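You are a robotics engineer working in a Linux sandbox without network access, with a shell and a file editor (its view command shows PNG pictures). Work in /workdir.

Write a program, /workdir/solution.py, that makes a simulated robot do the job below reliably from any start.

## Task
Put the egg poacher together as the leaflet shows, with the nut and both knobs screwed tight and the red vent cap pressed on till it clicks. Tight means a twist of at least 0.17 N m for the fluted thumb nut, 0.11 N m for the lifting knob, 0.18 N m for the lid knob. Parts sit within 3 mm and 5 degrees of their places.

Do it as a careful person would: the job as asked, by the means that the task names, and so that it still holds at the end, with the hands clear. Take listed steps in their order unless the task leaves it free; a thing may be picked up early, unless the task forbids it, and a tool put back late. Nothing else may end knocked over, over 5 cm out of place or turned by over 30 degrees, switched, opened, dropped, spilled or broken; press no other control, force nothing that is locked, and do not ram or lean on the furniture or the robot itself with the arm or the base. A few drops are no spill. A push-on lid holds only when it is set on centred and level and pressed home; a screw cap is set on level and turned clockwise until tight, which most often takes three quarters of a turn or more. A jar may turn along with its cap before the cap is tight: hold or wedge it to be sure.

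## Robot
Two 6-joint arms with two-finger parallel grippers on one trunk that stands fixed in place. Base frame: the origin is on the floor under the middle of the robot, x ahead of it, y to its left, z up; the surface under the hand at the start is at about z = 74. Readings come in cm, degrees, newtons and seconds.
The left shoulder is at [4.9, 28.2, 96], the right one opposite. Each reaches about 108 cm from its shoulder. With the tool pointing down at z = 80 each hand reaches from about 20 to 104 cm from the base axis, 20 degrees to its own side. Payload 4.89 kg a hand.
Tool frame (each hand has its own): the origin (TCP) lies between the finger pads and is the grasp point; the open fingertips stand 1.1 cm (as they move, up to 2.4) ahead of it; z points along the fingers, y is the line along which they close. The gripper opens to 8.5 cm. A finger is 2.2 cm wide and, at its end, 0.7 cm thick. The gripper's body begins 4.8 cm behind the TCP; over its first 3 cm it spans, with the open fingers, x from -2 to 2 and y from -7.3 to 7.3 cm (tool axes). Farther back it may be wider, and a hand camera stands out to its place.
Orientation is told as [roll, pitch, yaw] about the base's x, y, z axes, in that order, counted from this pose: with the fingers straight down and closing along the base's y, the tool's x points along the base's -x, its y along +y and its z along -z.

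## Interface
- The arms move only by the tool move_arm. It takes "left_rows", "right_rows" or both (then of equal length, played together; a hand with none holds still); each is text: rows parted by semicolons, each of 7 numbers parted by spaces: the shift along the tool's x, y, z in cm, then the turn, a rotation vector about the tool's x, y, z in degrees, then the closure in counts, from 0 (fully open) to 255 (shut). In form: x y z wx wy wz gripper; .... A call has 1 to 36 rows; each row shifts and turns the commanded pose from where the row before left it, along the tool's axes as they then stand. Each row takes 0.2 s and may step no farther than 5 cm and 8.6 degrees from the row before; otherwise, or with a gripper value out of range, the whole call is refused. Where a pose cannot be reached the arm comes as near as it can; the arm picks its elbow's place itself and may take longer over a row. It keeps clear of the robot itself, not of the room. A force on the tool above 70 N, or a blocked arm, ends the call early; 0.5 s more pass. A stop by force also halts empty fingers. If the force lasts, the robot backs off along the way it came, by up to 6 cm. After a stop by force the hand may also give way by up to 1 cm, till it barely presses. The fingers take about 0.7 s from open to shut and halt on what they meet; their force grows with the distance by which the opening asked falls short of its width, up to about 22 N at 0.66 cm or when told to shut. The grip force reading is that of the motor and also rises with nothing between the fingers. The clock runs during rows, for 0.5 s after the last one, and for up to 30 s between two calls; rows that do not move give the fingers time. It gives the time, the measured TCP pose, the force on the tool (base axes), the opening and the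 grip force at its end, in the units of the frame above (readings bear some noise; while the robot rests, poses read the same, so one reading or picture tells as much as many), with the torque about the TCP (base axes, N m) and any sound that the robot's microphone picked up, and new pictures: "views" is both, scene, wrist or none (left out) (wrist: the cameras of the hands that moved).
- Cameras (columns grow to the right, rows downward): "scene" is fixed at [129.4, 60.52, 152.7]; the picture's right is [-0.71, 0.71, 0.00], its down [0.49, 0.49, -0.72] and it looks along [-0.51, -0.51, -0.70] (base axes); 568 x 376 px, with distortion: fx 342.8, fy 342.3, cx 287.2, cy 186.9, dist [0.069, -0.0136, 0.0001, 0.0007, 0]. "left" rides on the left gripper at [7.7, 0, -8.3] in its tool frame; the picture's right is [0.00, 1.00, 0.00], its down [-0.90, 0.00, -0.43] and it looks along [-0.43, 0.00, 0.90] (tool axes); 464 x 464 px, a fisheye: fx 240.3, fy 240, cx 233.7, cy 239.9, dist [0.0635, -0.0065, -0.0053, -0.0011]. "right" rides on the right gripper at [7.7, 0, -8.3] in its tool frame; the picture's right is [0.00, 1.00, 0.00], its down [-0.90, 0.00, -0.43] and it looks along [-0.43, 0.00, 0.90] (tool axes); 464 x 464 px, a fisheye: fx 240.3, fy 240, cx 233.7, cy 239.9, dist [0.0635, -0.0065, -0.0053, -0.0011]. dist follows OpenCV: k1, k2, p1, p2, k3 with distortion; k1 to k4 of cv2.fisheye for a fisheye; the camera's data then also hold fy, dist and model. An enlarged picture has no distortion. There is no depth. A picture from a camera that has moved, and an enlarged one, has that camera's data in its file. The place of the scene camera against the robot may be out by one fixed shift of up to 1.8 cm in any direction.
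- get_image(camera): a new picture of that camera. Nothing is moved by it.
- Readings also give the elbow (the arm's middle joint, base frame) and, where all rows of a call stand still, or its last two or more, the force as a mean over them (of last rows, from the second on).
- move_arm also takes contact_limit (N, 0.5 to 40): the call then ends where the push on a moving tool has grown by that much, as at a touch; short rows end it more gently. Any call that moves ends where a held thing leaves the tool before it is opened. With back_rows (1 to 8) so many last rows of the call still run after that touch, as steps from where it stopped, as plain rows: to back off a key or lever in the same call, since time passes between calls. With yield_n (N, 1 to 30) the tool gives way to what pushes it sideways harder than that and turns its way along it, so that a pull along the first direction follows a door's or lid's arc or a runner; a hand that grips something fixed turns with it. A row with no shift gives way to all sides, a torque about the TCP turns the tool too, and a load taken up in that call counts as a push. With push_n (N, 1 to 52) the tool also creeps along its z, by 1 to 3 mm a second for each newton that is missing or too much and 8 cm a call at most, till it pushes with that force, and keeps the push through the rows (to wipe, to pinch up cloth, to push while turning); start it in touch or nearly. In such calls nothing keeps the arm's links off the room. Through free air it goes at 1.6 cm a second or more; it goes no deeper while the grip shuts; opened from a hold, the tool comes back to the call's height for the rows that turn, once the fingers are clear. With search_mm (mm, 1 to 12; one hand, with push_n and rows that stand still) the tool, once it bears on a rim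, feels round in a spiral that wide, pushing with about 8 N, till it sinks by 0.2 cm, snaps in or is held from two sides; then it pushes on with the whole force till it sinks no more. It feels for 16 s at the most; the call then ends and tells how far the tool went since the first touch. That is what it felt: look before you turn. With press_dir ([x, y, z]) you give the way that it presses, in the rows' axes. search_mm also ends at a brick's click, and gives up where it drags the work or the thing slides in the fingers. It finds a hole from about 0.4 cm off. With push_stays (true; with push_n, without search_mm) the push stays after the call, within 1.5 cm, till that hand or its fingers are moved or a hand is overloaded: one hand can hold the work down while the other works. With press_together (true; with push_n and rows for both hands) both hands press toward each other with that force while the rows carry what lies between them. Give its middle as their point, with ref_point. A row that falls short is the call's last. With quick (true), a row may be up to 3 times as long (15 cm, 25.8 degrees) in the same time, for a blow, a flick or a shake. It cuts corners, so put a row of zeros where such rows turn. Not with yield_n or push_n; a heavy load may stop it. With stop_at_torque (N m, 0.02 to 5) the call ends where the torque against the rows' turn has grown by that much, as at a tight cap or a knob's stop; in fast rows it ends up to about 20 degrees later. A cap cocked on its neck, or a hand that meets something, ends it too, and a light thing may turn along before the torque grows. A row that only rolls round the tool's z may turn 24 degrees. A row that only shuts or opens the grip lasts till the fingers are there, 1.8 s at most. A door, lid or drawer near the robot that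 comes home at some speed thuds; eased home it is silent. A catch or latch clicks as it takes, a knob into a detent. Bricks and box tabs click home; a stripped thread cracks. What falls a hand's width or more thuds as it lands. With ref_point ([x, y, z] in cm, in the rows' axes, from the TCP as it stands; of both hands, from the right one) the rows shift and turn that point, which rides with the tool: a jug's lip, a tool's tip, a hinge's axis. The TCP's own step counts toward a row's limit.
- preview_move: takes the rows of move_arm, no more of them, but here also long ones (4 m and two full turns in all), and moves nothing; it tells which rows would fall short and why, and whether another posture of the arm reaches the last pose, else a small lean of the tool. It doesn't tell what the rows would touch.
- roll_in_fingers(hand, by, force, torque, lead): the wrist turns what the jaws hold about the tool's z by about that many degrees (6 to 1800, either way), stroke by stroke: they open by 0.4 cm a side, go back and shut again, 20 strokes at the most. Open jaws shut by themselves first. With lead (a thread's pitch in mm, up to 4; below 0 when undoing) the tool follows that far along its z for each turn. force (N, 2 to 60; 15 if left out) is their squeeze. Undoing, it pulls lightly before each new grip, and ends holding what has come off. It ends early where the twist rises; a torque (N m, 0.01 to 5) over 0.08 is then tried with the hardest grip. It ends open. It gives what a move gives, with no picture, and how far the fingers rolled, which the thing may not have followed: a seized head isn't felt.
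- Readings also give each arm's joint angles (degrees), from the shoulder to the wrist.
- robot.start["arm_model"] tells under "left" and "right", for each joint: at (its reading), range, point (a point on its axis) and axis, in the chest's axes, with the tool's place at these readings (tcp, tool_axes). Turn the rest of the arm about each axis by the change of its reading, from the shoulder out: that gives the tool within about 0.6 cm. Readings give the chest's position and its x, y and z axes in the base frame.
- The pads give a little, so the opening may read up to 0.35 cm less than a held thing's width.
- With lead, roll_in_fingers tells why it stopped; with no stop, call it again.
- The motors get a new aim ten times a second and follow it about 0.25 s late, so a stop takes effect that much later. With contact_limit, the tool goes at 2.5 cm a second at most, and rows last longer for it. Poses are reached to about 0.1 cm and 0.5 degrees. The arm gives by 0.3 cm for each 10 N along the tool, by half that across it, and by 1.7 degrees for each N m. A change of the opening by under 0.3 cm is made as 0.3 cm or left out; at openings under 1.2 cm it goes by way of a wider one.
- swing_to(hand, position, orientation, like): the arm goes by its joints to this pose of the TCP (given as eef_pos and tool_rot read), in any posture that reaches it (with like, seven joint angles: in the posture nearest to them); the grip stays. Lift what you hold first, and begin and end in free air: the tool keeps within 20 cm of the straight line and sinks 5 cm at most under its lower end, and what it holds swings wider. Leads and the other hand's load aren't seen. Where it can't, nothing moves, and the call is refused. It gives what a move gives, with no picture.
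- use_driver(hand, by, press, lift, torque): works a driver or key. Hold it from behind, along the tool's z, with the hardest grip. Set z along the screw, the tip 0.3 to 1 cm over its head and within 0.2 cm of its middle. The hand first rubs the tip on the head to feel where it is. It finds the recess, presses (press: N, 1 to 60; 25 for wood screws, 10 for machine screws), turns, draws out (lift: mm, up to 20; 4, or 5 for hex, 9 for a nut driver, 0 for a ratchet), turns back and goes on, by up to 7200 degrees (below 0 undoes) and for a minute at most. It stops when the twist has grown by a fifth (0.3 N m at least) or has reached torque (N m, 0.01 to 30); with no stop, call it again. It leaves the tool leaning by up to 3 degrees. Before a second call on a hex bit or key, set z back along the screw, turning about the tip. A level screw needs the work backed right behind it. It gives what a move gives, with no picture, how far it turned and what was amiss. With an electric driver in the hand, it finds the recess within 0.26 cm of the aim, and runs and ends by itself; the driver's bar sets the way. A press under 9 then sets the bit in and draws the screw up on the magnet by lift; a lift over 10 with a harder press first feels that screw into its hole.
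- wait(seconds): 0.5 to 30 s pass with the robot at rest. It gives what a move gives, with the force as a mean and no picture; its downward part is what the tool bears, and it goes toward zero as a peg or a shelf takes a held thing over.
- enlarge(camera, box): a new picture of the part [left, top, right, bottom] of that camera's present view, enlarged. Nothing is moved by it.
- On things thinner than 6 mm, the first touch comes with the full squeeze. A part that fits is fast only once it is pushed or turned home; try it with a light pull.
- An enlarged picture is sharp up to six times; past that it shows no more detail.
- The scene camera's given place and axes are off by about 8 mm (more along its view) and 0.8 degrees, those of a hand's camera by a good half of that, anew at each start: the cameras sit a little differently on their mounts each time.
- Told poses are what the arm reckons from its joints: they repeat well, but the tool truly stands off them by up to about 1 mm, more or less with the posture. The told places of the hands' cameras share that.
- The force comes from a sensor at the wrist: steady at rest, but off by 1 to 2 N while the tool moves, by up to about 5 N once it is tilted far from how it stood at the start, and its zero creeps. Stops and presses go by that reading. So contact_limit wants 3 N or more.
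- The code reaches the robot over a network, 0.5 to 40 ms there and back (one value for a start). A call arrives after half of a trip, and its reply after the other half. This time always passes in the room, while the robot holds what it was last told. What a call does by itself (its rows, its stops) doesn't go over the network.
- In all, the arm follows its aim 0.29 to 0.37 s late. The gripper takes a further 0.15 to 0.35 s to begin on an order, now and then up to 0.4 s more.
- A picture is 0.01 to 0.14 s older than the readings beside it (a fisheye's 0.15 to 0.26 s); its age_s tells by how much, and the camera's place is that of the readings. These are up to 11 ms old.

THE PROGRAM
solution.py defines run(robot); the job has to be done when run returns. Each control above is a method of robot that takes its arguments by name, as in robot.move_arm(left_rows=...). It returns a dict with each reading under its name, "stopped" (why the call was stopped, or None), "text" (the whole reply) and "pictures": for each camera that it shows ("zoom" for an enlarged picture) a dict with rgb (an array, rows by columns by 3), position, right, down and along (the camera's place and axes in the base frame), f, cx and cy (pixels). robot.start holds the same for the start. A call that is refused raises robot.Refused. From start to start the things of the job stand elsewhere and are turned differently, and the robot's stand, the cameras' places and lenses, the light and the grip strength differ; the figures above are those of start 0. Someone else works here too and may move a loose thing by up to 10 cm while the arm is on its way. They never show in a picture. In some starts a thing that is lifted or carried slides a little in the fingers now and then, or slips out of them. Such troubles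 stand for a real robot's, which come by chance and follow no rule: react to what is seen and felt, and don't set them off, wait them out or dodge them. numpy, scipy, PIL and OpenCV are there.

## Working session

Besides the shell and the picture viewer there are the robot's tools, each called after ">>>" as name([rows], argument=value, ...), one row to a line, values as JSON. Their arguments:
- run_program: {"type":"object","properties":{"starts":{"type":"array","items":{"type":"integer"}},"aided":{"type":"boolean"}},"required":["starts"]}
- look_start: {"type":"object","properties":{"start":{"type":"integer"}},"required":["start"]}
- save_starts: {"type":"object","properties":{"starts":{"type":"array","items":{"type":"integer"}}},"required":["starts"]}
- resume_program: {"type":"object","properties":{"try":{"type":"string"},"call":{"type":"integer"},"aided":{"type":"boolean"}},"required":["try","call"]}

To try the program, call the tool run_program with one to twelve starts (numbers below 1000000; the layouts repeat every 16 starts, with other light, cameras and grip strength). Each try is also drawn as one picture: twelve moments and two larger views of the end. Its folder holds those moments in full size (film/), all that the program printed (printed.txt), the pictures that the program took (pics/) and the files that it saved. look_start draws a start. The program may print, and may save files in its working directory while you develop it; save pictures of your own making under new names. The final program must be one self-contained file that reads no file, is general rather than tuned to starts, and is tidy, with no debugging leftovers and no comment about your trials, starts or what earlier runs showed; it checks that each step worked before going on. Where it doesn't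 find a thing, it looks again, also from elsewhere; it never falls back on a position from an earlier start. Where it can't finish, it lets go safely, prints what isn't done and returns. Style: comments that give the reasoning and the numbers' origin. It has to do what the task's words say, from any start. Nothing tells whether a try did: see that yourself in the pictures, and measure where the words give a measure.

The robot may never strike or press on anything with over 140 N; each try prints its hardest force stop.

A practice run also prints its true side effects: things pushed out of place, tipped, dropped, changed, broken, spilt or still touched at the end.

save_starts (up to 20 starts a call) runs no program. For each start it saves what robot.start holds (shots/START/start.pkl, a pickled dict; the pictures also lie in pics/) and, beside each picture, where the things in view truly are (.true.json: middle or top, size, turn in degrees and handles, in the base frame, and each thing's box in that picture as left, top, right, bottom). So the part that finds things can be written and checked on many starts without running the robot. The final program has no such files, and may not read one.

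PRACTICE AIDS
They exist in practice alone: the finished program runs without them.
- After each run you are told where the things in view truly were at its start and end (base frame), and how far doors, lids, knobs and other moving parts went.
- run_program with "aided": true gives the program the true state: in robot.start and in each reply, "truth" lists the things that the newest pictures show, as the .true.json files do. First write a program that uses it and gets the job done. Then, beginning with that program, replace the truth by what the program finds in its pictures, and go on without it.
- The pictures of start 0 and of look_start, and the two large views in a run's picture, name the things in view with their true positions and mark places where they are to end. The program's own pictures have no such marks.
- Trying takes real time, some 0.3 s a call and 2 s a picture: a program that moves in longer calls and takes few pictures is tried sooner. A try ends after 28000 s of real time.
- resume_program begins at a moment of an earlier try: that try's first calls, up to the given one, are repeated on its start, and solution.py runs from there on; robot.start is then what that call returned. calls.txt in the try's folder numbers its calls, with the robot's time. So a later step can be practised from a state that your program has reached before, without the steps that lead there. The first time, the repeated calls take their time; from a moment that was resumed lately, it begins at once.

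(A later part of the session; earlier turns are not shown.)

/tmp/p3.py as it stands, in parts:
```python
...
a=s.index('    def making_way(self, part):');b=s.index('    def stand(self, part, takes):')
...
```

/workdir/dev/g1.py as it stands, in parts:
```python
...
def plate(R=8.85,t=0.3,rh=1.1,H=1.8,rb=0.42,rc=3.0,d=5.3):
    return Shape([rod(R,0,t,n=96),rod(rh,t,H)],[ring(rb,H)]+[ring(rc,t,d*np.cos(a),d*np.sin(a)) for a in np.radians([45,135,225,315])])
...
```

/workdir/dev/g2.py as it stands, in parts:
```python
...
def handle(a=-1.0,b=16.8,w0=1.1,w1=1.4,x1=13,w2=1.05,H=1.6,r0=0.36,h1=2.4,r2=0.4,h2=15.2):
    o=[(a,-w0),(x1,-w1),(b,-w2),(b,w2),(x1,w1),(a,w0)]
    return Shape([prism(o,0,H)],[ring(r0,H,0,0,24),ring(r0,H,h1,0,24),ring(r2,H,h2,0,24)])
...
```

>>> run_program(starts=[188,189,190,191,192,193,194,195,196,197,198,201])

```text
start 188: the program ran to its end; ended at 2563 s after 1103 calls; force stops 0; side effects: none; picture: runs/081_start188/film.png
truly, at the start (base frame, cm): poacher pan middle [74.0, -2.2, 77.5], turned 90.0 degrees; pan handle middle [89.4, 17.2, 74.8], turned -167.0 degrees; three-armed trivet middle [53.1, 47.3, 76.9], turned -12.0 degrees; cup plate middle [55.9, -47.6, 74.9], turned 61.0 degrees; poaching cup middle [60.7, 9.5, 76.4], turned 150.0 degrees; poaching cup middle [51.9, 29.4, 76.4], turned 105.0 degrees; poaching cup middle [69.3, 33.3, 76.4], turned 171.0 degrees; poaching cup middle [79.0, 47.5, 76.4], turned 42.0 degrees; poacher lid middle [92.3, -28.6, 77.4], turned -173.0 degrees; finger guard middle [70.0, -24.5, 74.6], turned 109.0 degrees; fluted thumb nut middle [71.3, 15.6, 75.2], turned 142.0 degrees; lifting knob middle [89.2, 26.3, 75.2], turned -25.0 degrees; lid knob middle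 [83.7, -46.2, 75.5], turned -49.0 degrees; vent cap middle [94.8, -9.3, 74.8], turned 104.0 degrees; leaflet middle [44.1, -1.0, 87.3], turned 90.0 degrees
truly, at the end (base frame, cm): poacher pan middle [74.1, -2.3, 77.5], turned 90.0 degrees; pan handle middle [74.1, 13.7, 79.4], turned 90.0 degrees; three-armed trivet middle [74.9, -3.4, 77.4], turned -29.0 degrees; cup plate middle [74.0, -5.1, 78.6], turned 90.0 degrees; poaching cup middle [70.3, -1.4, 77.8], turned 135.0 degrees; poaching cup middle [77.7, -1.5, 77.8], turned 46.0 degrees; poaching cup middle [70.4, -8.8, 77.8], turned -133.0 degrees; poaching cup middle [77.7, -8.7, 77.8], turned -45.0 degrees; poacher lid middle [74.2, -5.2, 83.7], turned 90.0 degrees; finger guard middle [74.3, -5.2, 85.8], turned 126.0 degrees; fluted thumb nut middle [74.1, 8.4, 81.4], turned -85.0 degrees; lifting knob middle [73.9, -5.2, 80.8], turned 2.0 degrees; lid knob middle [74.2, -5.2, 87.9], turned 10.0 degrees; vent cap middle [80.2, -5.2, 84.2], turned 75.0 degrees
Trying again, since the handle has slid in the fingers.
Trying again, since the nut needs another grip.
Trying again, since the nut has slipped out of the fingers.
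Trying again, since the nut has slipped out of the fingers.
Trying again, since the nut has slid in the fingers.
Trying again, since the lid knob has slid in the fingers.
The egg poacher is put together.

start 189: the program ran to its end; ended at 1373 s after 671 calls; force stops 0; side effects: none; picture: runs/081_start189/film.png
truly, at the start (base frame, cm): poacher pan middle [65.0, -1.3, 77.5], turned 86.0 degrees; pan handle middle [95.8, 19.2, 74.8], turned 3.0 degrees; three-armed trivet middle [54.9, 39.7, 76.9], turned 90.0 degrees; cup plate middle [44.0, -38.7, 74.9], turned 83.0 degrees; poaching cup middle [81.9, 7.2, 76.4], turned -112.0 degrees; poaching cup middle [63.3, 20.7, 76.4], turned -8.0 degrees; poaching cup middle [75.3, 20.1, 76.4], turned -150.0 degrees; poaching cup middle [64.0, 53.6, 76.4], turned 15.0 degrees; poacher lid middle [72.5, -29.5, 77.4], turned -30.0 degrees; finger guard middle [58.9, -23.8, 74.6], turned 72.0 degrees; fluted thumb nut middle [81.0, 34.5, 75.2], turned -113.0 degrees; lifting knob middle [73.9, 31.8, 75.2], turned -169.0 degrees; lid knob middle [70.4, -51.1, 75.5], turned -177.0 degrees; vent cap middle [53.9, 16.3, 74.8], turned 44.0 degrees; leaflet middle [40.6, -1.3, 87.3], turned 92.0 degrees
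truly, at the end (base frame, cm): poacher pan middle [64.8, -1.3, 77.5], turned 86.0 degrees; pan handle middle [65.9, 14.7, 79.4], turned 86.0 degrees; three-armed trivet middle [62.5, -4.0, 77.4], turned 86.0 degrees; cup plate middle [64.5, -4.2, 78.6], turned 85.0 degrees; poaching cup middle [60.5, -7.5, 77.8], turned -140.0 degrees; poaching cup middle [67.8, -8.2, 77.8], turned -48.0 degrees; poaching cup middle [61.1, -0.2, 77.8], turned 130.0 degrees; poaching cup middle [68.3, -0.9, 77.8], turned 41.0 degrees; poacher lid middle [64.6, -4.2, 83.7], turned 87.0 degrees; finger guard middle [64.6, -4.2, 85.8], turned 93.0 degrees; fluted thumb nut middle [65.5, 9.4, 81.4], turned -131.0 degrees; lifting knob middle [64.5, -4.2, 80.8], turned -121.0 degrees; lid knob middle [64.6, -4.2, 87.9], turned -137.0 degrees; vent cap middle [70.6, -4.6, 84.2], turned -5.0 degrees
Trying again, since the cup has slipped out of the fingers.
Trying again, since the handle is not where it was.
The egg poacher is put together.

start 190: the program ran to its end; ended at 1180 s after 591 calls; force stops 0; side effects: none; picture: runs/081_start190/film.png
truly, at the start (base frame, cm): poacher pan middle [67.2, -4.6, 77.5], turned 91.0 degrees; pan handle middle [85.8, 1.5, 74.8], turned -77.0 degrees; three-armed trivet middle [37.7, 32.0, 76.9], turned 4.0 degrees; cup plate middle [43.9, -44.5, 74.9], turned -146.0 degrees; poaching cup middle [52.0, 6.1, 76.4], turned 169.0 degrees; poaching cup middle [52.3, 32.9, 76.4], turned -105.0 degrees; poaching cup middle [73.3, 17.3, 76.4], turned -88.0 degrees; poaching cup middle [81.1, 45.8, 76.4], turned -70.0 degrees; poacher lid middle [76.5, -38.7, 77.4], turned -168.0 degrees; finger guard middle [50.0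, -6.5, 74.6], turned -161.0 degrees; fluted thumb nut middle [60.0, 40.8, 75.2], turned 67.0 degrees; lifting knob middle [61.1, 23.5, 75.2], turned 26.0 degrees; lid knob middle [65.3, -57.6, 75.5], turned -107.0 degrees; vent cap middle [56.0, 16.0, 74.8], turned -112.0 degrees; leaflet middle [34.3, -3.3, 87.3], turned 90.0 degrees
truly, at the end (base frame, cm): poacher pan middle [67.2, -4.6, 77.5], turned 91.0 degrees; pan handle middle [66.9, 11.5, 79.4], turned 91.0 degrees; three-armed trivet middle [68.2, -5.6, 77.4], turned -30.0 degrees; cup plate middle [67.2, -7.3, 78.6], turned -89.0 degrees; poaching cup middle [63.5, -3.7, 77.8], turned 136.0 degrees; poaching cup middle [63.6, -11.0, 77.8], turned -135.0 degrees; poaching cup middle [70.9, -11.0, 77.8], turned -44.0 degrees; poaching cup middle [70.8, -3.6, 77.8], turned 46.0 degrees; poacher lid middle [67.3, -7.4, 83.7], turned 91.0 degrees; finger guard middle [67.2, -7.4, 85.8], turned -160.0 degrees; fluted thumb nut middle [67.0, 6.2, 81.4], turned 35.0 degrees; lifting knob middle [67.2, -7.3, 80.8], turned 47.0 degrees; lid knob middle [67.3, -7.4, 87.9], turned -64.0 degrees; vent cap middle [73.3, -7.3, 84.2], turned -156.0 degrees; churn paddle middle [50.0, 79.0, 75.5], turned 115.0 degrees
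The egg poacher is put together.

start 191: the program ran to its end; ended at 1726 s after 788 calls; force stops 0; side effects: none; picture: runs/081_start191/film.png
truly, at the start (base frame, cm): poacher pan middle [79.0, -2.2, 77.5], turned 90.0 degrees; pan handle middle [97.0, -4.9, 74.8], turned -102.0 degrees; three-armed trivet middle [53.1, 40.7, 76.9], turned -118.0 degrees; cup plate middle [53.3, -35.4, 74.9], turned 2.0 degrees; poaching cup middle [66.9, 7.6, 76.4], turned 164.0 degrees; poaching cup middle [101.5, 14.1, 76.4], turned 81.0 degrees; poaching cup middle [78.8, 29.5, 76.4], turned 118.0 degrees; poaching cup middle [97.5, 26.0, 76.4], turned 115.0 degrees; poacher lid middle [92.7, -29.8, 77.4], turned -170.0 degrees; finger guard middle [71.8, -27.0, 74.6], turned 128.0 degrees; fluted thumb nut middle [99.5, 42.8, 75.2], turned 20.0 degrees; lifting knob middle [72.6, 37.5, 75.2], turned -145.0 degrees; lid knob middle [69.9, -42.3, 75.5], turned -144.0 degrees; vent cap middle [82.8, 21.8, 74.8], turned -8.0 degrees; leaflet middle [50.7, -1.4, 87.3], turned 90.0 degrees
truly, at the end (base frame, cm): poacher pan middle [78.9, -2.1, 77.5], turned 90.0 degrees; pan handle middle [78.8, 13.9, 79.4], turned 90.0 degrees; three-armed trivet middle [79.8, -6.7, 77.4], turned -150.0 degrees; cup plate middle [78.9, -5.0, 78.6], turned 0.0 degrees; poaching cup middle [82.5, -1.3, 77.8], turned 43.0 degrees; poaching cup middle [75.3, -1.3, 77.8], turned 135.0 degrees; poaching cup middle [75.2, -8.6, 77.8], turned -136.0 degrees; poaching cup middle [82.5, -8.5, 77.8], turned -45.0 degrees; poacher lid middle [78.8, -4.9, 83.7], turned 91.0 degrees; finger guard middle [78.9, -4.9, 85.8], turned 144.0 degrees; fluted thumb nut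 middle [78.9, 8.7, 81.4], turned 8.0 degrees; lifting knob middle [78.9, -4.9, 80.8], turned -116.0 degrees; lid knob middle [78.8, -4.9, 87.9], turned -117.0 degrees; vent cap middle [84.8, -4.9, 84.2], turned -36.0 degrees
Trying again, since the handle has slipped out of the fingers.
Trying again, since the handle has slid in the fingers.
Trying again, since the handle is not where it was.
Trying again, since the cup has slid in the fingers.
Trying again, since the lid needs another grip.
Trying again, since the lid needs another grip.
The egg poacher is put together.

start 192: the program ran to its end; ended at 1646 s after 775 calls; force stops 0; side effects: none; picture: runs/081_start192/film.png
truly, at the start (base frame, cm): poacher pan middle [79.6, 0.1, 77.5], turned 95.0 degrees; pan handle middle [99.6, 29.5, 74.8], turned 104.0 degrees; three-armed trivet middle [54.4, 38.7, 76.9], turned -8.0 degrees; cup plate middle [54.9, -39.3, 74.9], turned -82.0 degrees; poaching cup middle [63.6, -4.1, 76.4], turned -2.0 degrees; poaching cup middle [82.0, 24.0, 76.4], turned -59.0 degrees; poaching cup middle [75.7, 37.6, 76.4], turned 1.0 degrees; poaching cup middle [91.2, 49.1, 76.4], turned -158.0 degrees; poacher lid middle [97.4, -27.1, 77.4], turned -101.0 degrees; finger guard middle [68.6, -19.4, 74.6], turned -118.0 degrees; fluted thumb nut middle [73.6, 17.3, 75.2], turned 156.0 degrees; lifting knob middle [100.4, 10.5, 75.2], turned -27.0 degrees; lid knob middle [81.4, -26.5, 75.5], turned -168.0 degrees; vent cap middle [71.9, 24.3, 74.8], turned 58.0 degrees; leaflet middle [49.1, -1.0, 87.3], turned 90.0 degrees
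truly, at the end (base frame, cm): poacher pan middle [79.7, 0.0, 77.5], turned 94.0 degrees; pan handle middle [78.5, 16.0, 79.4], turned 94.0 degrees; three-armed trivet middle [77.8, -3.0, 77.4], turned 94.0 degrees; cup plate middle [79.8, -2.9, 78.6], turned -86.0 degrees; poaching cup middle [83.8, -6.2, 77.8], turned -42.0 degrees; poaching cup middle [76.4, -6.8, 77.8], turned -131.0 degrees; poaching cup middle [83.3, 1.1, 77.8], turned 49.0 degrees; poaching cup middle [75.8, 0.5, 77.8], turned 138.0 degrees; poacher lid middle [80.0, -2.8, 83.7], turned 96.0 degrees; finger guard middle [80.0, -2.9, 85.8], turned -130.0 degrees; fluted thumb nut middle [78.9, 10.8, 81.4], turned 143.0 degrees; lifting knob middle [79.7, -2.9, 80.8], turned -21.0 degrees; lid knob middle [80.0, -2.8, 87.9], turned -168.0 degrees; vent cap middle [86.0, -2.2, 84.2], turned 49.0 degrees
Trying again, since the handle was not gripped.
Trying again, since the handle has slipped out of the fingers.
Trying again, since the trivet has slid in the fingers.
The egg poacher is put together.

start 193: the program ran to its end; ended at 1459 s after 728 calls; force stops 0; side effects: none; picture: runs/081_start193/film.png
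truly, at the start (base frame, cm): poacher pan middle [69.0, 2.8, 77.5], turned 90.0 degrees; pan handle middle [82.5, 28.3, 74.8], turned -26.0 degrees; three-armed trivet middle [40.6, 35.6, 76.9], turned 91.0 degrees; cup plate middle [53.3, -34.4, 74.9], turned -77.0 degrees; poaching cup middle [66.1, 19.5, 76.4], turned -180.0 degrees; poaching cup middle [63.5, 32.4, 76.4], turned -81.0 degrees; poaching cup middle [71.1, 48.9, 76.4], turned -65.0 degrees; poaching cup middle [52.1, 52.3, 76.4], turned 41.0 degrees; poacher lid middle [83.3, -25.4, 77.4], turned -49.0 degrees; finger guard middle [59.7, -16.2, 74.6], turned 89.0 degrees; fluted thumb nut middle [88.3, 13.0, 75.2], turned 138.0 degrees; lifting knob middle [82.5, 40.1, 75.2], turned -172.0 degrees; lid knob middle [71.1, -45.3, 75.5], turned -76.0 degrees; vent cap middle [72.3, 37.1, 74.8], turned 174.0 degrees; leaflet middle [40.4, 2.5, 87.3], turned 92.0 degrees
truly, at the end (base frame, cm): poacher pan middle [68.8, 2.8, 77.5], turned 90.0 degrees; pan handle middle [68.9, 18.8, 79.4], turned 89.0 degrees; three-armed trivet middle [66.8, 0.0, 77.4], turned 90.0 degrees; cup plate middle [68.8, -0.1, 78.6], turned -91.0 degrees; poaching cup middle [65.1, 3.5, 77.8], turned 135.0 degrees; poaching cup middle [65.1, -3.8, 77.8], turned -134.0 degrees; poaching cup middle [72.5, 3.6, 77.8], turned 46.0 degrees; poaching cup middle [72.4, -3.9, 77.8], turned -46.0 degrees; poacher lid middle [68.9, 0.0, 83.7], turned 90.0 degrees; finger guard middle [68.9, 0.1, 85.8], turned 105.0 degrees; fluted thumb nut middle [68.8, 13.6, 81.4], turned 142.0 degrees; lifting knob middle [68.8, 0.0, 80.8], turned -178.0 degrees; lid knob middle [68.9, 0.0, 87.9], turned -9.0 degrees; vent cap middle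 [74.9, 0.0, 84.2], turned 159.0 degrees
Trying again, since the lid knob does not go in.
The egg poacher is put together.

start 194: the program ran to its end; ended at 1497 s after 716 calls; force stops 0; side effects: none; picture: runs/081_start194/film.png
truly, at the start (base frame, cm): poacher pan middle [84.0, -7.2, 77.5], turned 90.0 degrees; pan handle middle [93.3, 18.4, 74.8], turned 81.0 degrees; three-armed trivet middle [59.8, 34.4, 76.9], turned 36.0 degrees; cup plate middle [59.8, -49.6, 74.9], turned 2.0 degrees; poaching cup middle [71.8, 3.7, 76.4], turned 169.0 degrees; poaching cup middle [107.1, 12.6, 76.4], turned 153.0 degrees; poaching cup middle [80.5, 23.6, 76.4], turned -163.0 degrees; poaching cup middle [85.8, 45.6, 76.4], turned 56.0 degrees; poacher lid middle [94.7, -38.0, 77.4], turned -104.0 degrees; finger guard middle [71.8, -30.0, 74.6], turned 153.0 degrees; fluted thumb nut middle [79.7, 12.6, 75.2], turned -29.0 degrees; lifting knob middle [68.6, 15.5, 75.2], turned -127.0 degrees; lid knob middle [78.4, -42.4, 75.5], turned 12.0 degrees; vent cap middle [97.0, -7.1, 74.8], turned 41.0 degrees; leaflet middle [54.8, -3.1, 87.3], turned 91.0 degrees
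truly, at the end (base frame, cm): poacher pan middle [83.9, -7.2, 77.5], turned 90.0 degrees; pan handle middle [83.9, 8.9, 79.4], turned 90.0 degrees; three-armed trivet middle [84.9, -8.3, 77.4], turned -29.0 degrees; cup plate middle [84.0, -10.0, 78.6], turned 0.0 degrees; poaching cup middle [87.7, -13.7, 77.8], turned -47.0 degrees; poaching cup middle [80.3, -13.7, 77.8], turned -135.0 degrees; poaching cup middle [80.3, -6.4, 77.8], turned 137.0 degrees; poaching cup middle [87.7, -6.2, 77.8], turned 46.0 degrees; poacher lid middle [84.0, -10.0, 83.7], turned 92.0 degrees; finger guard middle [84.0, -10.1, 85.8], turned 174.0 degrees; fluted thumb nut middle [83.9, 3.6, 81.4], turned -38.0 degrees; lifting knob middle [83.9, -10.0, 80.8], turned -86.0 degrees; lid knob middle [84.0, -10.0, 87.9], turned 39.0 degrees; vent cap middle [90.0, -9.8, 84.2], turned 96.0 degrees
Trying again, since the handle has slipped out of the fingers.
Trying again, since the vent cap is not where it was.
The egg poacher is put together.

start 195: the program ran to its end; ended at 1378 s after 696 calls; force stops 0; side effects: none; picture: runs/081_start195/film.png
truly, at the start (base frame, cm): poacher pan middle [74.0, -2.2, 77.5], turned 90.0 degrees; pan handle middle [74.6, 22.1, 74.8], turned -96.0 degrees; three-armed trivet middle [49.5, 37.1, 76.9], turned 50.0 degrees; cup plate middle [48.9, -39.0, 74.9], turned 92.0 degrees; poaching cup middle [61.2, 9.0, 76.4], turned 149.0 degrees; poaching cup middle [82.0, 23.2, 76.4], turned -179.0 degrees; poaching cup middle [99.5, 22.3, 76.4], turned -179.0 degrees; poaching cup middle [62.8, 20.3, 76.4], turned -166.0 degrees; poacher lid middle [85.1, -31.3, 77.4], turned -9.0 degrees; finger guard middle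 [66.3, -23.9, 74.6], turned 58.0 degrees; fluted thumb nut middle [81.5, 16.1, 75.2], turned -133.0 degrees; lifting knob middle [87.3, 7.2, 75.2], turned 140.0 degrees; lid knob middle [80.6, -49.0, 75.5], turned 111.0 degrees; vent cap middle [91.7, 8.3, 74.8], turned -4.0 degrees; leaflet middle [44.1, -1.0, 87.3], turned 90.0 degrees
truly, at the end (base frame, cm): poacher pan middle [74.0, -2.2, 77.5], turned 90.0 degrees; pan handle middle [74.1, 13.8, 79.4], turned 90.0 degrees; three-armed trivet middle [74.9, -3.3, 77.4], turned -30.0 degrees; cup plate middle [74.0, -5.0, 78.6], turned 90.0 degrees; poaching cup middle [77.7, -1.4, 77.8], turned 46.0 degrees; poaching cup middle [70.4, -1.3, 77.8], turned 136.0 degrees; poaching cup middle [77.7, -8.7, 77.8], turned -45.0 degrees; poaching cup middle [70.4, -8.6, 77.8], turned -136.0 degrees; poacher lid middle [74.1, -5.1, 83.7], turned 88.0 degrees; finger guard middle [74.2, -5.2, 85.8], turned 56.0 degrees; fluted thumb nut middle [74.0, 8.5, 81.4], turned -79.0 degrees; lifting knob middle [73.9, -5.0, 80.8], turned 180.0 degrees; lid knob middle [74.1, -5.1, 87.9], turned 116.0 degrees; vent cap middle [80.1, -5.3, 84.2], turned -6.0 degrees
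Trying again, since the trivet is not where it was.
Trying again, since the cup can't be gripped where it sits.
Trying again, since the cup can't be gripped where it sits.
The egg poacher is put together.

start 196: the program ran to its end; ended at 1253 s after 633 calls; force stops 0; side effects: none; picture: runs/081_start196/film.png
truly, at the start (base frame, cm): poacher pan middle [69.0, 7.8, 77.5], turned 90.0 degrees; pan handle middle [80.1, 32.7, 74.8], turned 71.0 degrees; three-armed trivet middle [44.6, 50.2, 76.9], turned 155.0 degrees; cup plate middle [42.7, -29.6, 74.9], turned -124.0 degrees; poaching cup middle [58.8, 26.3, 76.4], turned 134.0 degrees; poaching cup middle [69.1, 25.6, 76.4], turned 92.0 degrees; poaching cup middle [60.8, 41.1, 76.4], turned -98.0 degrees; poaching cup middle [74.4, 49.0, 76.4], turned 25.0 degrees; poacher lid middle [72.5, -19.5, 77.4], turned -30.0 degrees; finger guard middle [62.7, -10.5, 74.6], turned 63.0 degrees; fluted thumb nut middle [88.2, 9.7, 75.2], turned 10.0 degrees; lifting knob middle [66.6, 54.1, 75.2], turned 76.0 degrees; lid knob middle [69.6, -37.5, 75.5], turned -137.0 degrees; vent cap middle [88.5, 0.3, 74.8], turned -129.0 degrees; leaflet middle [40.8, 7.3, 87.3], turned 90.0 degrees
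truly, at the end (base frame, cm): poacher pan middle [69.0, 7.9, 77.5], turned 90.0 degrees; pan handle middle [69.1, 23.9, 79.4], turned 89.0 degrees; three-armed trivet middle [66.8, 5.1, 77.4], turned 89.0 degrees; cup plate middle [68.9, 5.0, 78.6], turned -91.0 degrees; poaching cup middle [72.6, 8.6, 77.8], turned 46.0 degrees; poaching cup middle [65.3, 1.4, 77.8], turned -137.0 degrees; poaching cup middle [65.2, 8.7, 77.8], turned 135.0 degrees; poaching cup middle [72.4, 1.4, 77.8], turned -49.0 degrees; poacher lid middle [69.1, 5.2, 83.7], turned 90.0 degrees; finger guard middle [69.0, 5.2, 85.8], turned 78.0 degrees; fluted thumb nut middle [69.0, 18.7, 81.4], turned 5.0 degrees; lifting knob middle [68.8, 5.1, 80.8], turned 63.0 degrees; lid knob middle [69.1, 5.2, 87.9], turned -96.0 degrees; vent cap middle [75.1, 5.2, 84.2], turned -145.0 degrees
The egg poacher is put together.

start 197: the program ran to its end; ended at 1396 s after 686 calls; force stops 0; side effects: none; picture: runs/081_start197/film.png
truly, at the start (base frame, cm): poacher pan middle [79.0, 2.8, 77.5], turned 90.0 degrees; pan handle middle [90.4, 13.4, 74.8], turned 95.0 degrees; three-armed trivet middle [52.8, 40.3, 76.9], turned 168.0 degrees; cup plate middle [52.8, -33.6, 74.9], turned 90.0 degrees; poaching cup middle [66.4, 18.2, 76.4], turned 168.0 degrees; poaching cup middle [81.8, 21.9, 76.4], turned 8.0 degrees; poaching cup middle [79.6, 49.9, 76.4], turned -145.0 degrees; poaching cup middle [100.4, 29.3, 76.4], turned 51.0 degrees; poacher lid middle [86.5, -25.7, 77.4], turned -30.0 degrees; finger guard middle [64.4, -15.2, 74.6], turned 85.0 degrees; fluted thumb nut middle [101.0, 44.1, 75.2], turned -48.0 degrees; lifting knob middle [84.0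, 34.0, 75.2], turned -161.0 degrees; lid knob middle [78.0, -47.0, 75.5], turned 80.0 degrees; vent cap middle [64.7, 4.3, 74.8], turned -38.0 degrees
truly, at the end (base frame, cm): poacher pan middle [79.0, 2.8, 77.5], turned 90.0 degrees; pan handle middle [79.1, 18.8, 79.4], turned 90.0 degrees; three-armed trivet middle [76.9, -0.1, 77.4], turned 91.0 degrees; cup plate middle [78.9, 0.0, 78.6], turned 90.0 degrees; poaching cup middle [82.6, -3.7, 77.8], turned -44.0 degrees; poaching cup middle [82.6, 3.6, 77.8], turned 45.0 degrees; poaching cup middle [75.2, 3.6, 77.8], turned 136.0 degrees; poaching cup middle [75.3, -3.7, 77.8], turned -135.0 degrees; poacher lid middle [79.2, 0.1, 83.7], turned 90.0 degrees; finger guard middle [79.2, 0.1, 85.8], turned 99.0 degrees; fluted thumb nut middle [79.1, 13.6, 81.4], turned -39.0 degrees; lifting knob middle [78.9, -0.1, 80.8], turned -116.0 degrees; lid knob middle [79.2, 0.1, 87.9], turned 120.0 degrees; vent cap middle [85.2, 0.0, 84.2], turned -52.0 degrees
Trying again, since the vent cap has slid in the fingers.
The egg poacher is put together.

start 198: the program ran to its end; ended at 1474 s after 689 calls; force stops 0; side effects: none; picture: runs/081_start198/film.png
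truly, at the start (base frame, cm): poacher pan middle [76.2, -7.1, 77.5], turned 94.0 degrees; pan handle middle [78.9, 17.1, 74.8], turned -77.0 degrees; three-armed trivet middle [60.2, 42.8, 76.9], turned -159.0 degrees; cup plate middle [55.1, -43.0, 74.9], turned 122.0 degrees; poaching cup middle [62.0, 4.0, 76.4], turned 160.0 degrees; poaching cup middle [93.0, 23.8, 76.4], turned 44.0 degrees; poaching cup middle [64.2, 18.7, 76.4], turned -134.0 degrees; poaching cup middle [90.4, 45.8, 76.4], turned 178.0 degrees; poacher lid middle [84.6, -33.2, 77.4], turned 1.0 degrees; finger guard middle [60.6, -13.1, 74.6], turned 92.0 degrees; fluted thumb nut middle [55.5, 22.1, 75.2], turned -32.0 degrees; lifting knob middle [84.6, 37.9, 75.2], turned -179.0 degrees; lid knob middle [78.6, -49.9, 75.5], turned 25.0 degrees; vent cap middle [98.9, -6.4, 74.8], turned -90.0 degrees; leaflet middle [46.0, -5.9, 87.3], turned 90.0 degrees
truly, at the end (base frame, cm): poacher pan middle [76.2, -7.1, 77.5], turned 94.0 degrees; pan handle middle [75.1, 9.0, 79.4], turned 94.0 degrees; three-armed trivet middle [77.4, -11.6, 77.4], turned -147.0 degrees; cup plate middle [76.3, -9.9, 78.6], turned -176.0 degrees; poaching cup middle [79.7, -6.1, 77.8], turned 50.0 degrees; poaching cup middle [80.3, -13.4, 77.8], turned -42.0 degrees; poaching cup middle [72.9, -13.8, 77.8], turned -131.0 degrees; poaching cup middle [72.5, -6.4, 77.8], turned 137.0 degrees; poacher lid middle [76.4, -10.0, 83.7], turned 95.0 degrees; finger guard middle [76.4, -9.9, 85.8], turned 87.0 degrees; fluted thumb nut middle [75.4, 3.7, 81.4], turned -48.0 degrees; lifting knob middle [76.3, -9.9, 80.8], turned 167.0 degrees; lid knob middle [76.4, -10.0, 87.9], turned 55.0 degrees; vent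 cap middle [82.4, -9.5, 84.2], turned -95.0 degrees; churn paddle middle [60.0, 79.0, 75.5], turned 115.0 degrees
Trying again, since the handle is not where it was.
Trying again, since the handle has slid in the fingers.
The egg poacher is put together.

start 201: the program ran to its end; ended at 1628 s after 826 calls; force stops 0; side effects: none; picture: runs/081_start201/film.png
truly, at the start (base frame, cm): poacher pan middle [84.0, 12.8, 77.5], turned 90.0 degrees; pan handle middle [102.1, 22.1, 74.8], turned 60.0 degrees; three-armed trivet middle [58.1, 54.6, 76.9], turned -28.0 degrees; cup plate middle [57.0, -20.8, 74.9], turned -90.0 degrees; poaching cup middle [70.3, 26.2, 76.4], turned 165.0 degrees; poaching cup middle [85.4, 31.1, 76.4], turned -93.0 degrees; poaching cup middle [98.2, 43.9, 76.4], turned 61.0 degrees; poaching cup middle [76.1, 63.3, 76.4], turned 126.0 degrees; poacher lid middle [86.8, -15.7, 77.4], turned -25.0 degrees; finger guard middle [68.8, 3.6, 74.6], turned -117.0 degrees; fluted thumb nut middle [80.3, 41.1, 75.2], turned -125.0 degrees; lifting knob middle [97.7, 55.9, 75.2], turned 124.0 degrees; lid knob middle [77.7, -36.7, 75.5], turned -59.0 degrees; vent cap middle [101.1, 7.0, 74.8], turned -66.0 degrees; leaflet middle [54.1, 14.0, 87.3], turned 90.0 degrees
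truly, at the end (base frame, cm): poacher pan middle [84.0, 12.3, 77.5], turned 88.0 degrees; pan handle middle [84.7, 28.4, 79.4], turned 87.0 degrees; cup plate middle [83.8, 9.6, 78.6], turned -89.0 degrees; poaching cup middle [80.0, 13.2, 77.8], turned 136.0 degrees; poaching cup middle [80.1, 5.7, 77.8], turned -134.0 degrees; poaching cup middle [87.5, 5.9, 77.8], turned -44.0 degrees; poaching cup middle [87.4, 13.2, 77.8], turned 45.0 degrees; poacher lid middle [83.8, 9.5, 83.7], turned 92.0 degrees; finger guard middle [83.7, 9.4, 85.8], turned -114.0 degrees; fluted thumb nut middle [84.5, 23.1, 81.4], turned -116.0 degrees; lifting knob middle [83.7, 9.6, 80.8], turned -173.0 degrees; lid knob middle [83.8, 9.5, 87.9], turned -32.0 degrees; vent cap middle [89.8, 9.7, 84.2], turned -99.0 degrees
Trying again, since the handle has slipped out of the fingers.
The egg poacher is put together.
```

```bash
cd /workdir; cmp solution.py solution_final_081.py && cmp solution.py runs/081_start201/solution.py && echo "final file is the one that ran"; cat > /tmp/chk.py <<'E'
import numpy as np,math
# start: pan(x,y,yaw) handle(x,y,yaw) trivet yaw, plate(x,y,yaw) cups, lid(x,y,yaw) guard nut liftknob lidknob cap  (from the truth reports)
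D={
188:[(74.1,-2.3,90),(74.1,13.7,90),-29,(74.0,-5.1,90),[(70.3,-1.4,135),(77.7,-1.5,46),(70.4,-8.8,-133),(77.7,-8.7,-45)],(74.2,-5.2,90),(74.3,-5.2),(74.1,8.4),(73.9,-5.2),(74.2,-5.2),(80.2,-5.2)],
189:[(64.8,-1.3,86),(65.9,14.7,86),86,(64.5,-4.2,85),[(60.5,-7.5,-140),(67.8,-8.2,-48),(61.1,-.2,130),(68.3,-.9,41)],(64.6,-4.2,87),(64.6,-4.2),(65.5,9.4),(64.5,-4.2),(64.6,-4.2),(70.6,-4.6)],
190:[(67.2,-4.6,91),(66.9,11.5,91),-30,(67.2,-7.3,-89),[(63.5,-3.7,136),(63.6,-11,-135),(70.9,-11,-44),(70.8,-3.6,46)],(67.3,-7.4,91),(67.2,-7.4),(67.0,6.2),(67.2,-7.3),(67.3,-7.4),(73.3,-7.3)],
191:[(78.9,-2.1,90),(78.8,13.9,90),-150,(78.9,-5,0),[(82.5,-1.3,43),(75.3,-1.3,135),(75.2,-8.6,-136),(82.5,-8.5,-45)],(78.8,-4.9,91),(78.9,-4.9),(78.9,8.7),(78.9,-4.9),(78.8,-4.9),(84.8,-4.9)],
192:[(79.7,0,94),(78.5,16,94),94,(79.8,-2.9,-86),[(83.8,-6.2,-42),(76.4,-6.8,-131),(83.3,1.1,49),(75.8,.5,138)],(80,-2.8,96),(80,-2.9),(78.9,10.8),(79.7,-2.9),(80,-2.8),(86,-2.2)],
193:[(68.8,2.8,90),(68.9,18.8,89),90,(68.8,-.1,-91),[(65.1,3.5,135),(65.1,-3.8,-134),(72.5,3.6,46),(72.4,-3.9,-46)],(68.9,0,90),(68.9,.1),(68.8,13.6),(68.8,0),(68.9,0),(74.9,0)],
194:[(83.9,-7.2,90),(83.9,8.9,90),-29,(84,-10,0),[(87.7,-13.7,-47),(80.3,-13.7,-135),(80.3,-6.4,137),(87.7,-6.2,46)],(84,-10,92),(84,-10.1),(83.9,3.6),(83.9,-10),(84,-10),(90,-9.8)],
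195:[(74,-2.2,90),(74.1,13.8,90),-30,(74,-5,90),[(77.7,-1.4,46),(70.4,-1.3,136),(77.7,-8.7,-45),(70.4,-8.6,-136)],(74.1,-5.1,88),(74.2,-5.2),(74,8.5),(73.9,-5),(74.1,-5.1),(80.1,-5.3)],
196:[(69,7.9,90),(69.1,23.9,89),89,(68.9,5,-91),[(72.6,8.6,46),(65.3,1.4,-137),(65.2,8.7,135),(72.4,1.4,-49)],(69.1,5.2,90),(69,5.2),(69,18.7),(68.8,5.1),(69.1,5.2),(75.1,5.2)],
197:[(79,2.8,90),(79.1,18.8,90),91,(78.9,0,90),[(82.6,-3.7,-44),(82.6,3.6,45),(75.2,3.6,136),(75.3,-3.7,-135)],(79.2,.1,90),(79.2,.1),(79.1,13.6),(78.9,-.1),(79.2,.1),(85.2,0)],
198:[(76.2,-7.1,94),(75.1,9,94),-147,(76.3,-9.9,-176),[(79.7,-6.1,50),(80.3,-13.4,-42),(72.9,-13.8,-131),(72.5,-6.4,137)],(76.4,-10,95),(76.4,-9.9),(75.4,3.7),(76.3,-9.9),(76.4,-10),(82.4,-9.5)],
201:[(84,12.3,88),(84.7,28.4,87),None,(83.8,9.6,-89),[(80,13.2,136),(80.1,5.7,-134),(87.5,5.9,-44),(87.4,13.2,45)],(83.8,9.5,92),(83.7,9.4),(84.5,23.1),(83.7,9.6),(83.8,9.5),(89.8,9.7)]}
u=lambda a:np.array([math.cos(math.radians(a)),math.sin(math.radians(a))])
w=lambda a,p:(a+p/2)%p-p/2
n=lambda a,b:10*np.linalg.norm(np.array(a[:2])-b)
for s,(pan,h,tv,pl,cups,lid,g,nut,lk,kn,cap) in D.items():
    y=pan[2];ax=np.array(pan[:2])-2.8*u(y)
    def cup(c0,a): 
        k=[min(range(4),key=lambda k:n(c,c0+5.2*u(a+45+90*k))) for c in cups]
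        return max(n(c,c0+5.2*u(a+45+90*j)) for c,j in zip(cups,k)),max(abs(w(c[2]-a-45-90*j,360)) for c,j in zip(cups,k))
    print(s,'mm: handle %.1f nut %.1f plate %.1f lid %.1f guard %.1f knobs %.1f %.1f'%(n(h,ax+18.8*u(y)),n(nut,ax+13.6*u(y)),n(pl,ax),n(lid,ax),n(g,np.array(lid[:2])),n(lk,np.array(pl[:2])),n(kn,np.array(lid[:2]))),
      '| deg: trivet',None if tv is None else w(tv-y,120),'plate',w(pl[2]-y,90),'lid',w(lid[2]-y,360),
      '| cups vs plate %.1f mm %d deg, vs pan %.1f mm %d deg'%(*cup(np.array(pl[:2]),pl[2]),*cup(ax,y)),'| cap vs lid %.1f vs pan %.1f'%(n(cap,np.array(lid[:2])+6*u(lid[2]-90)),n(cap,ax+6*u(y-90))))
E
python3 /tmp/chk.py; ls runs/081_start201/pics | wc -l
```

```text
final file is the one that ran
188 mm: handle 0.0 nut 1.0 plate 1.0 lid 1.4 guard 1.0 knobs 1.4 0.0 | deg: trivet 1.0 plate 0.0 lid 0.0 | cups vs plate 0.8 mm 2 deg, vs pan 1.3 mm 2 deg | cap vs lid 0.0 vs pan 1.4
189 mm: handle 0.4 nut 0.9 plate 1.5 lid 1.1 guard 0.0 knobs 0.0 0.0 | deg: trivet 0.0 plate -1.0 lid 1.0 | cups vs plate 1.9 mm 2 deg, vs pan 3.2 mm 1 deg | cap vs lid 0.9 vs pan 0.9
190 mm: handle 1.0 nut 0.1 plate 1.1 lid 0.5 guard 1.0 knobs 0.0 0.0 | deg: trivet -1.0 plate 0.0 lid 0.0 | cups vs plate 1.0 mm 1 deg, vs pan 1.4 mm 1 deg | cap vs lid 0.0 vs pan 0.5
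191 mm: handle 1.0 nut 0.0 plate 1.0 lid 1.0 guard 1.0 knobs 1.0 0.0 | deg: trivet 0.0 plate 0.0 lid 1.0 | cups vs plate 1.9 mm 2 deg, vs pan 1.1 mm 2 deg | cap vs lid 1.0 vs pan 1.0
192 mm: handle 0.9 nut 0.5 plate 1.4 lid 1.0 guard 1.0 knobs 1.0 0.0 | deg: trivet 0.0 plate 0.0 lid 2.0 | cups vs plate 1.3 mm 1 deg, vs pan 2.1 mm 1 deg | cap vs lid 0.4 vs pan 2.1
193 mm: handle 1.0 nut 0.0 plate 1.0 lid 1.0 guard 1.0 knobs 1.0 0.0 | deg: trivet 0.0 plate -1.0 lid 0.0 | cups vs plate 1.7 mm 2 deg, vs pan 2.4 mm 1 deg | cap vs lid 0.0 vs pan 1.0
194 mm: handle 1.0 nut 0.0 plate 1.0 lid 1.0 guard 1.0 knobs 1.0 0.0 | deg: trivet 1.0 plate 0.0 lid 2.0 | cups vs plate 1.3 mm 2 deg, vs pan 1.7 mm 2 deg | cap vs lid 0.1 vs pan 2.2
195 mm: handle 1.0 nut 1.0 plate 0.0 lid 1.4 guard 1.4 knobs 1.0 0.0 | deg: trivet 0.0 plate 0.0 lid -2.0 | cups vs plate 1.1 mm 1 deg, vs pan 1.1 mm 1 deg | cap vs lid 0.1 vs pan 3.2
196 mm: handle 1.0 nut 0.0 plate 1.4 lid 1.4 guard 1.0 knobs 1.4 0.0 | deg: trivet -1.0 plate -1.0 lid 0.0 | cups vs plate 1.8 mm 3 deg, vs pan 2.8 mm 4 deg | cap vs lid 0.0 vs pan 1.4
197 mm: handle 1.0 nut 1.0 plate 1.0 lid 2.2 guard 0.0 knobs 1.0 0.0 | deg: trivet 1.0 plate 0.0 lid 0.0 | cups vs plate 0.8 mm 1 deg, vs pan 1.5 mm 1 deg | cap vs lid 1.0 vs pan 2.0
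198 mm: handle 1.4 nut 0.5 plate 1.0 lid 1.1 guard 1.0 knobs 0.0 0.0 | deg: trivet -1.0 plate 0.0 lid 1.0 | cups vs plate 1.5 mm 2 deg, vs pan 1.7 mm 2 deg | cap vs lid 0.3 vs pan 0.3
201 mm: handle 1.8 nut 1.2 plate 1.4 lid 1.0 guard 1.4 knobs 1.0 0.0 | deg: trivet None plate 3.0 lid 4.0 | cups vs plate 1.8 mm 1 deg, vs pan 3.7 mm 3 deg | cap vs lid 0.1 vs pan 4.2
498
```

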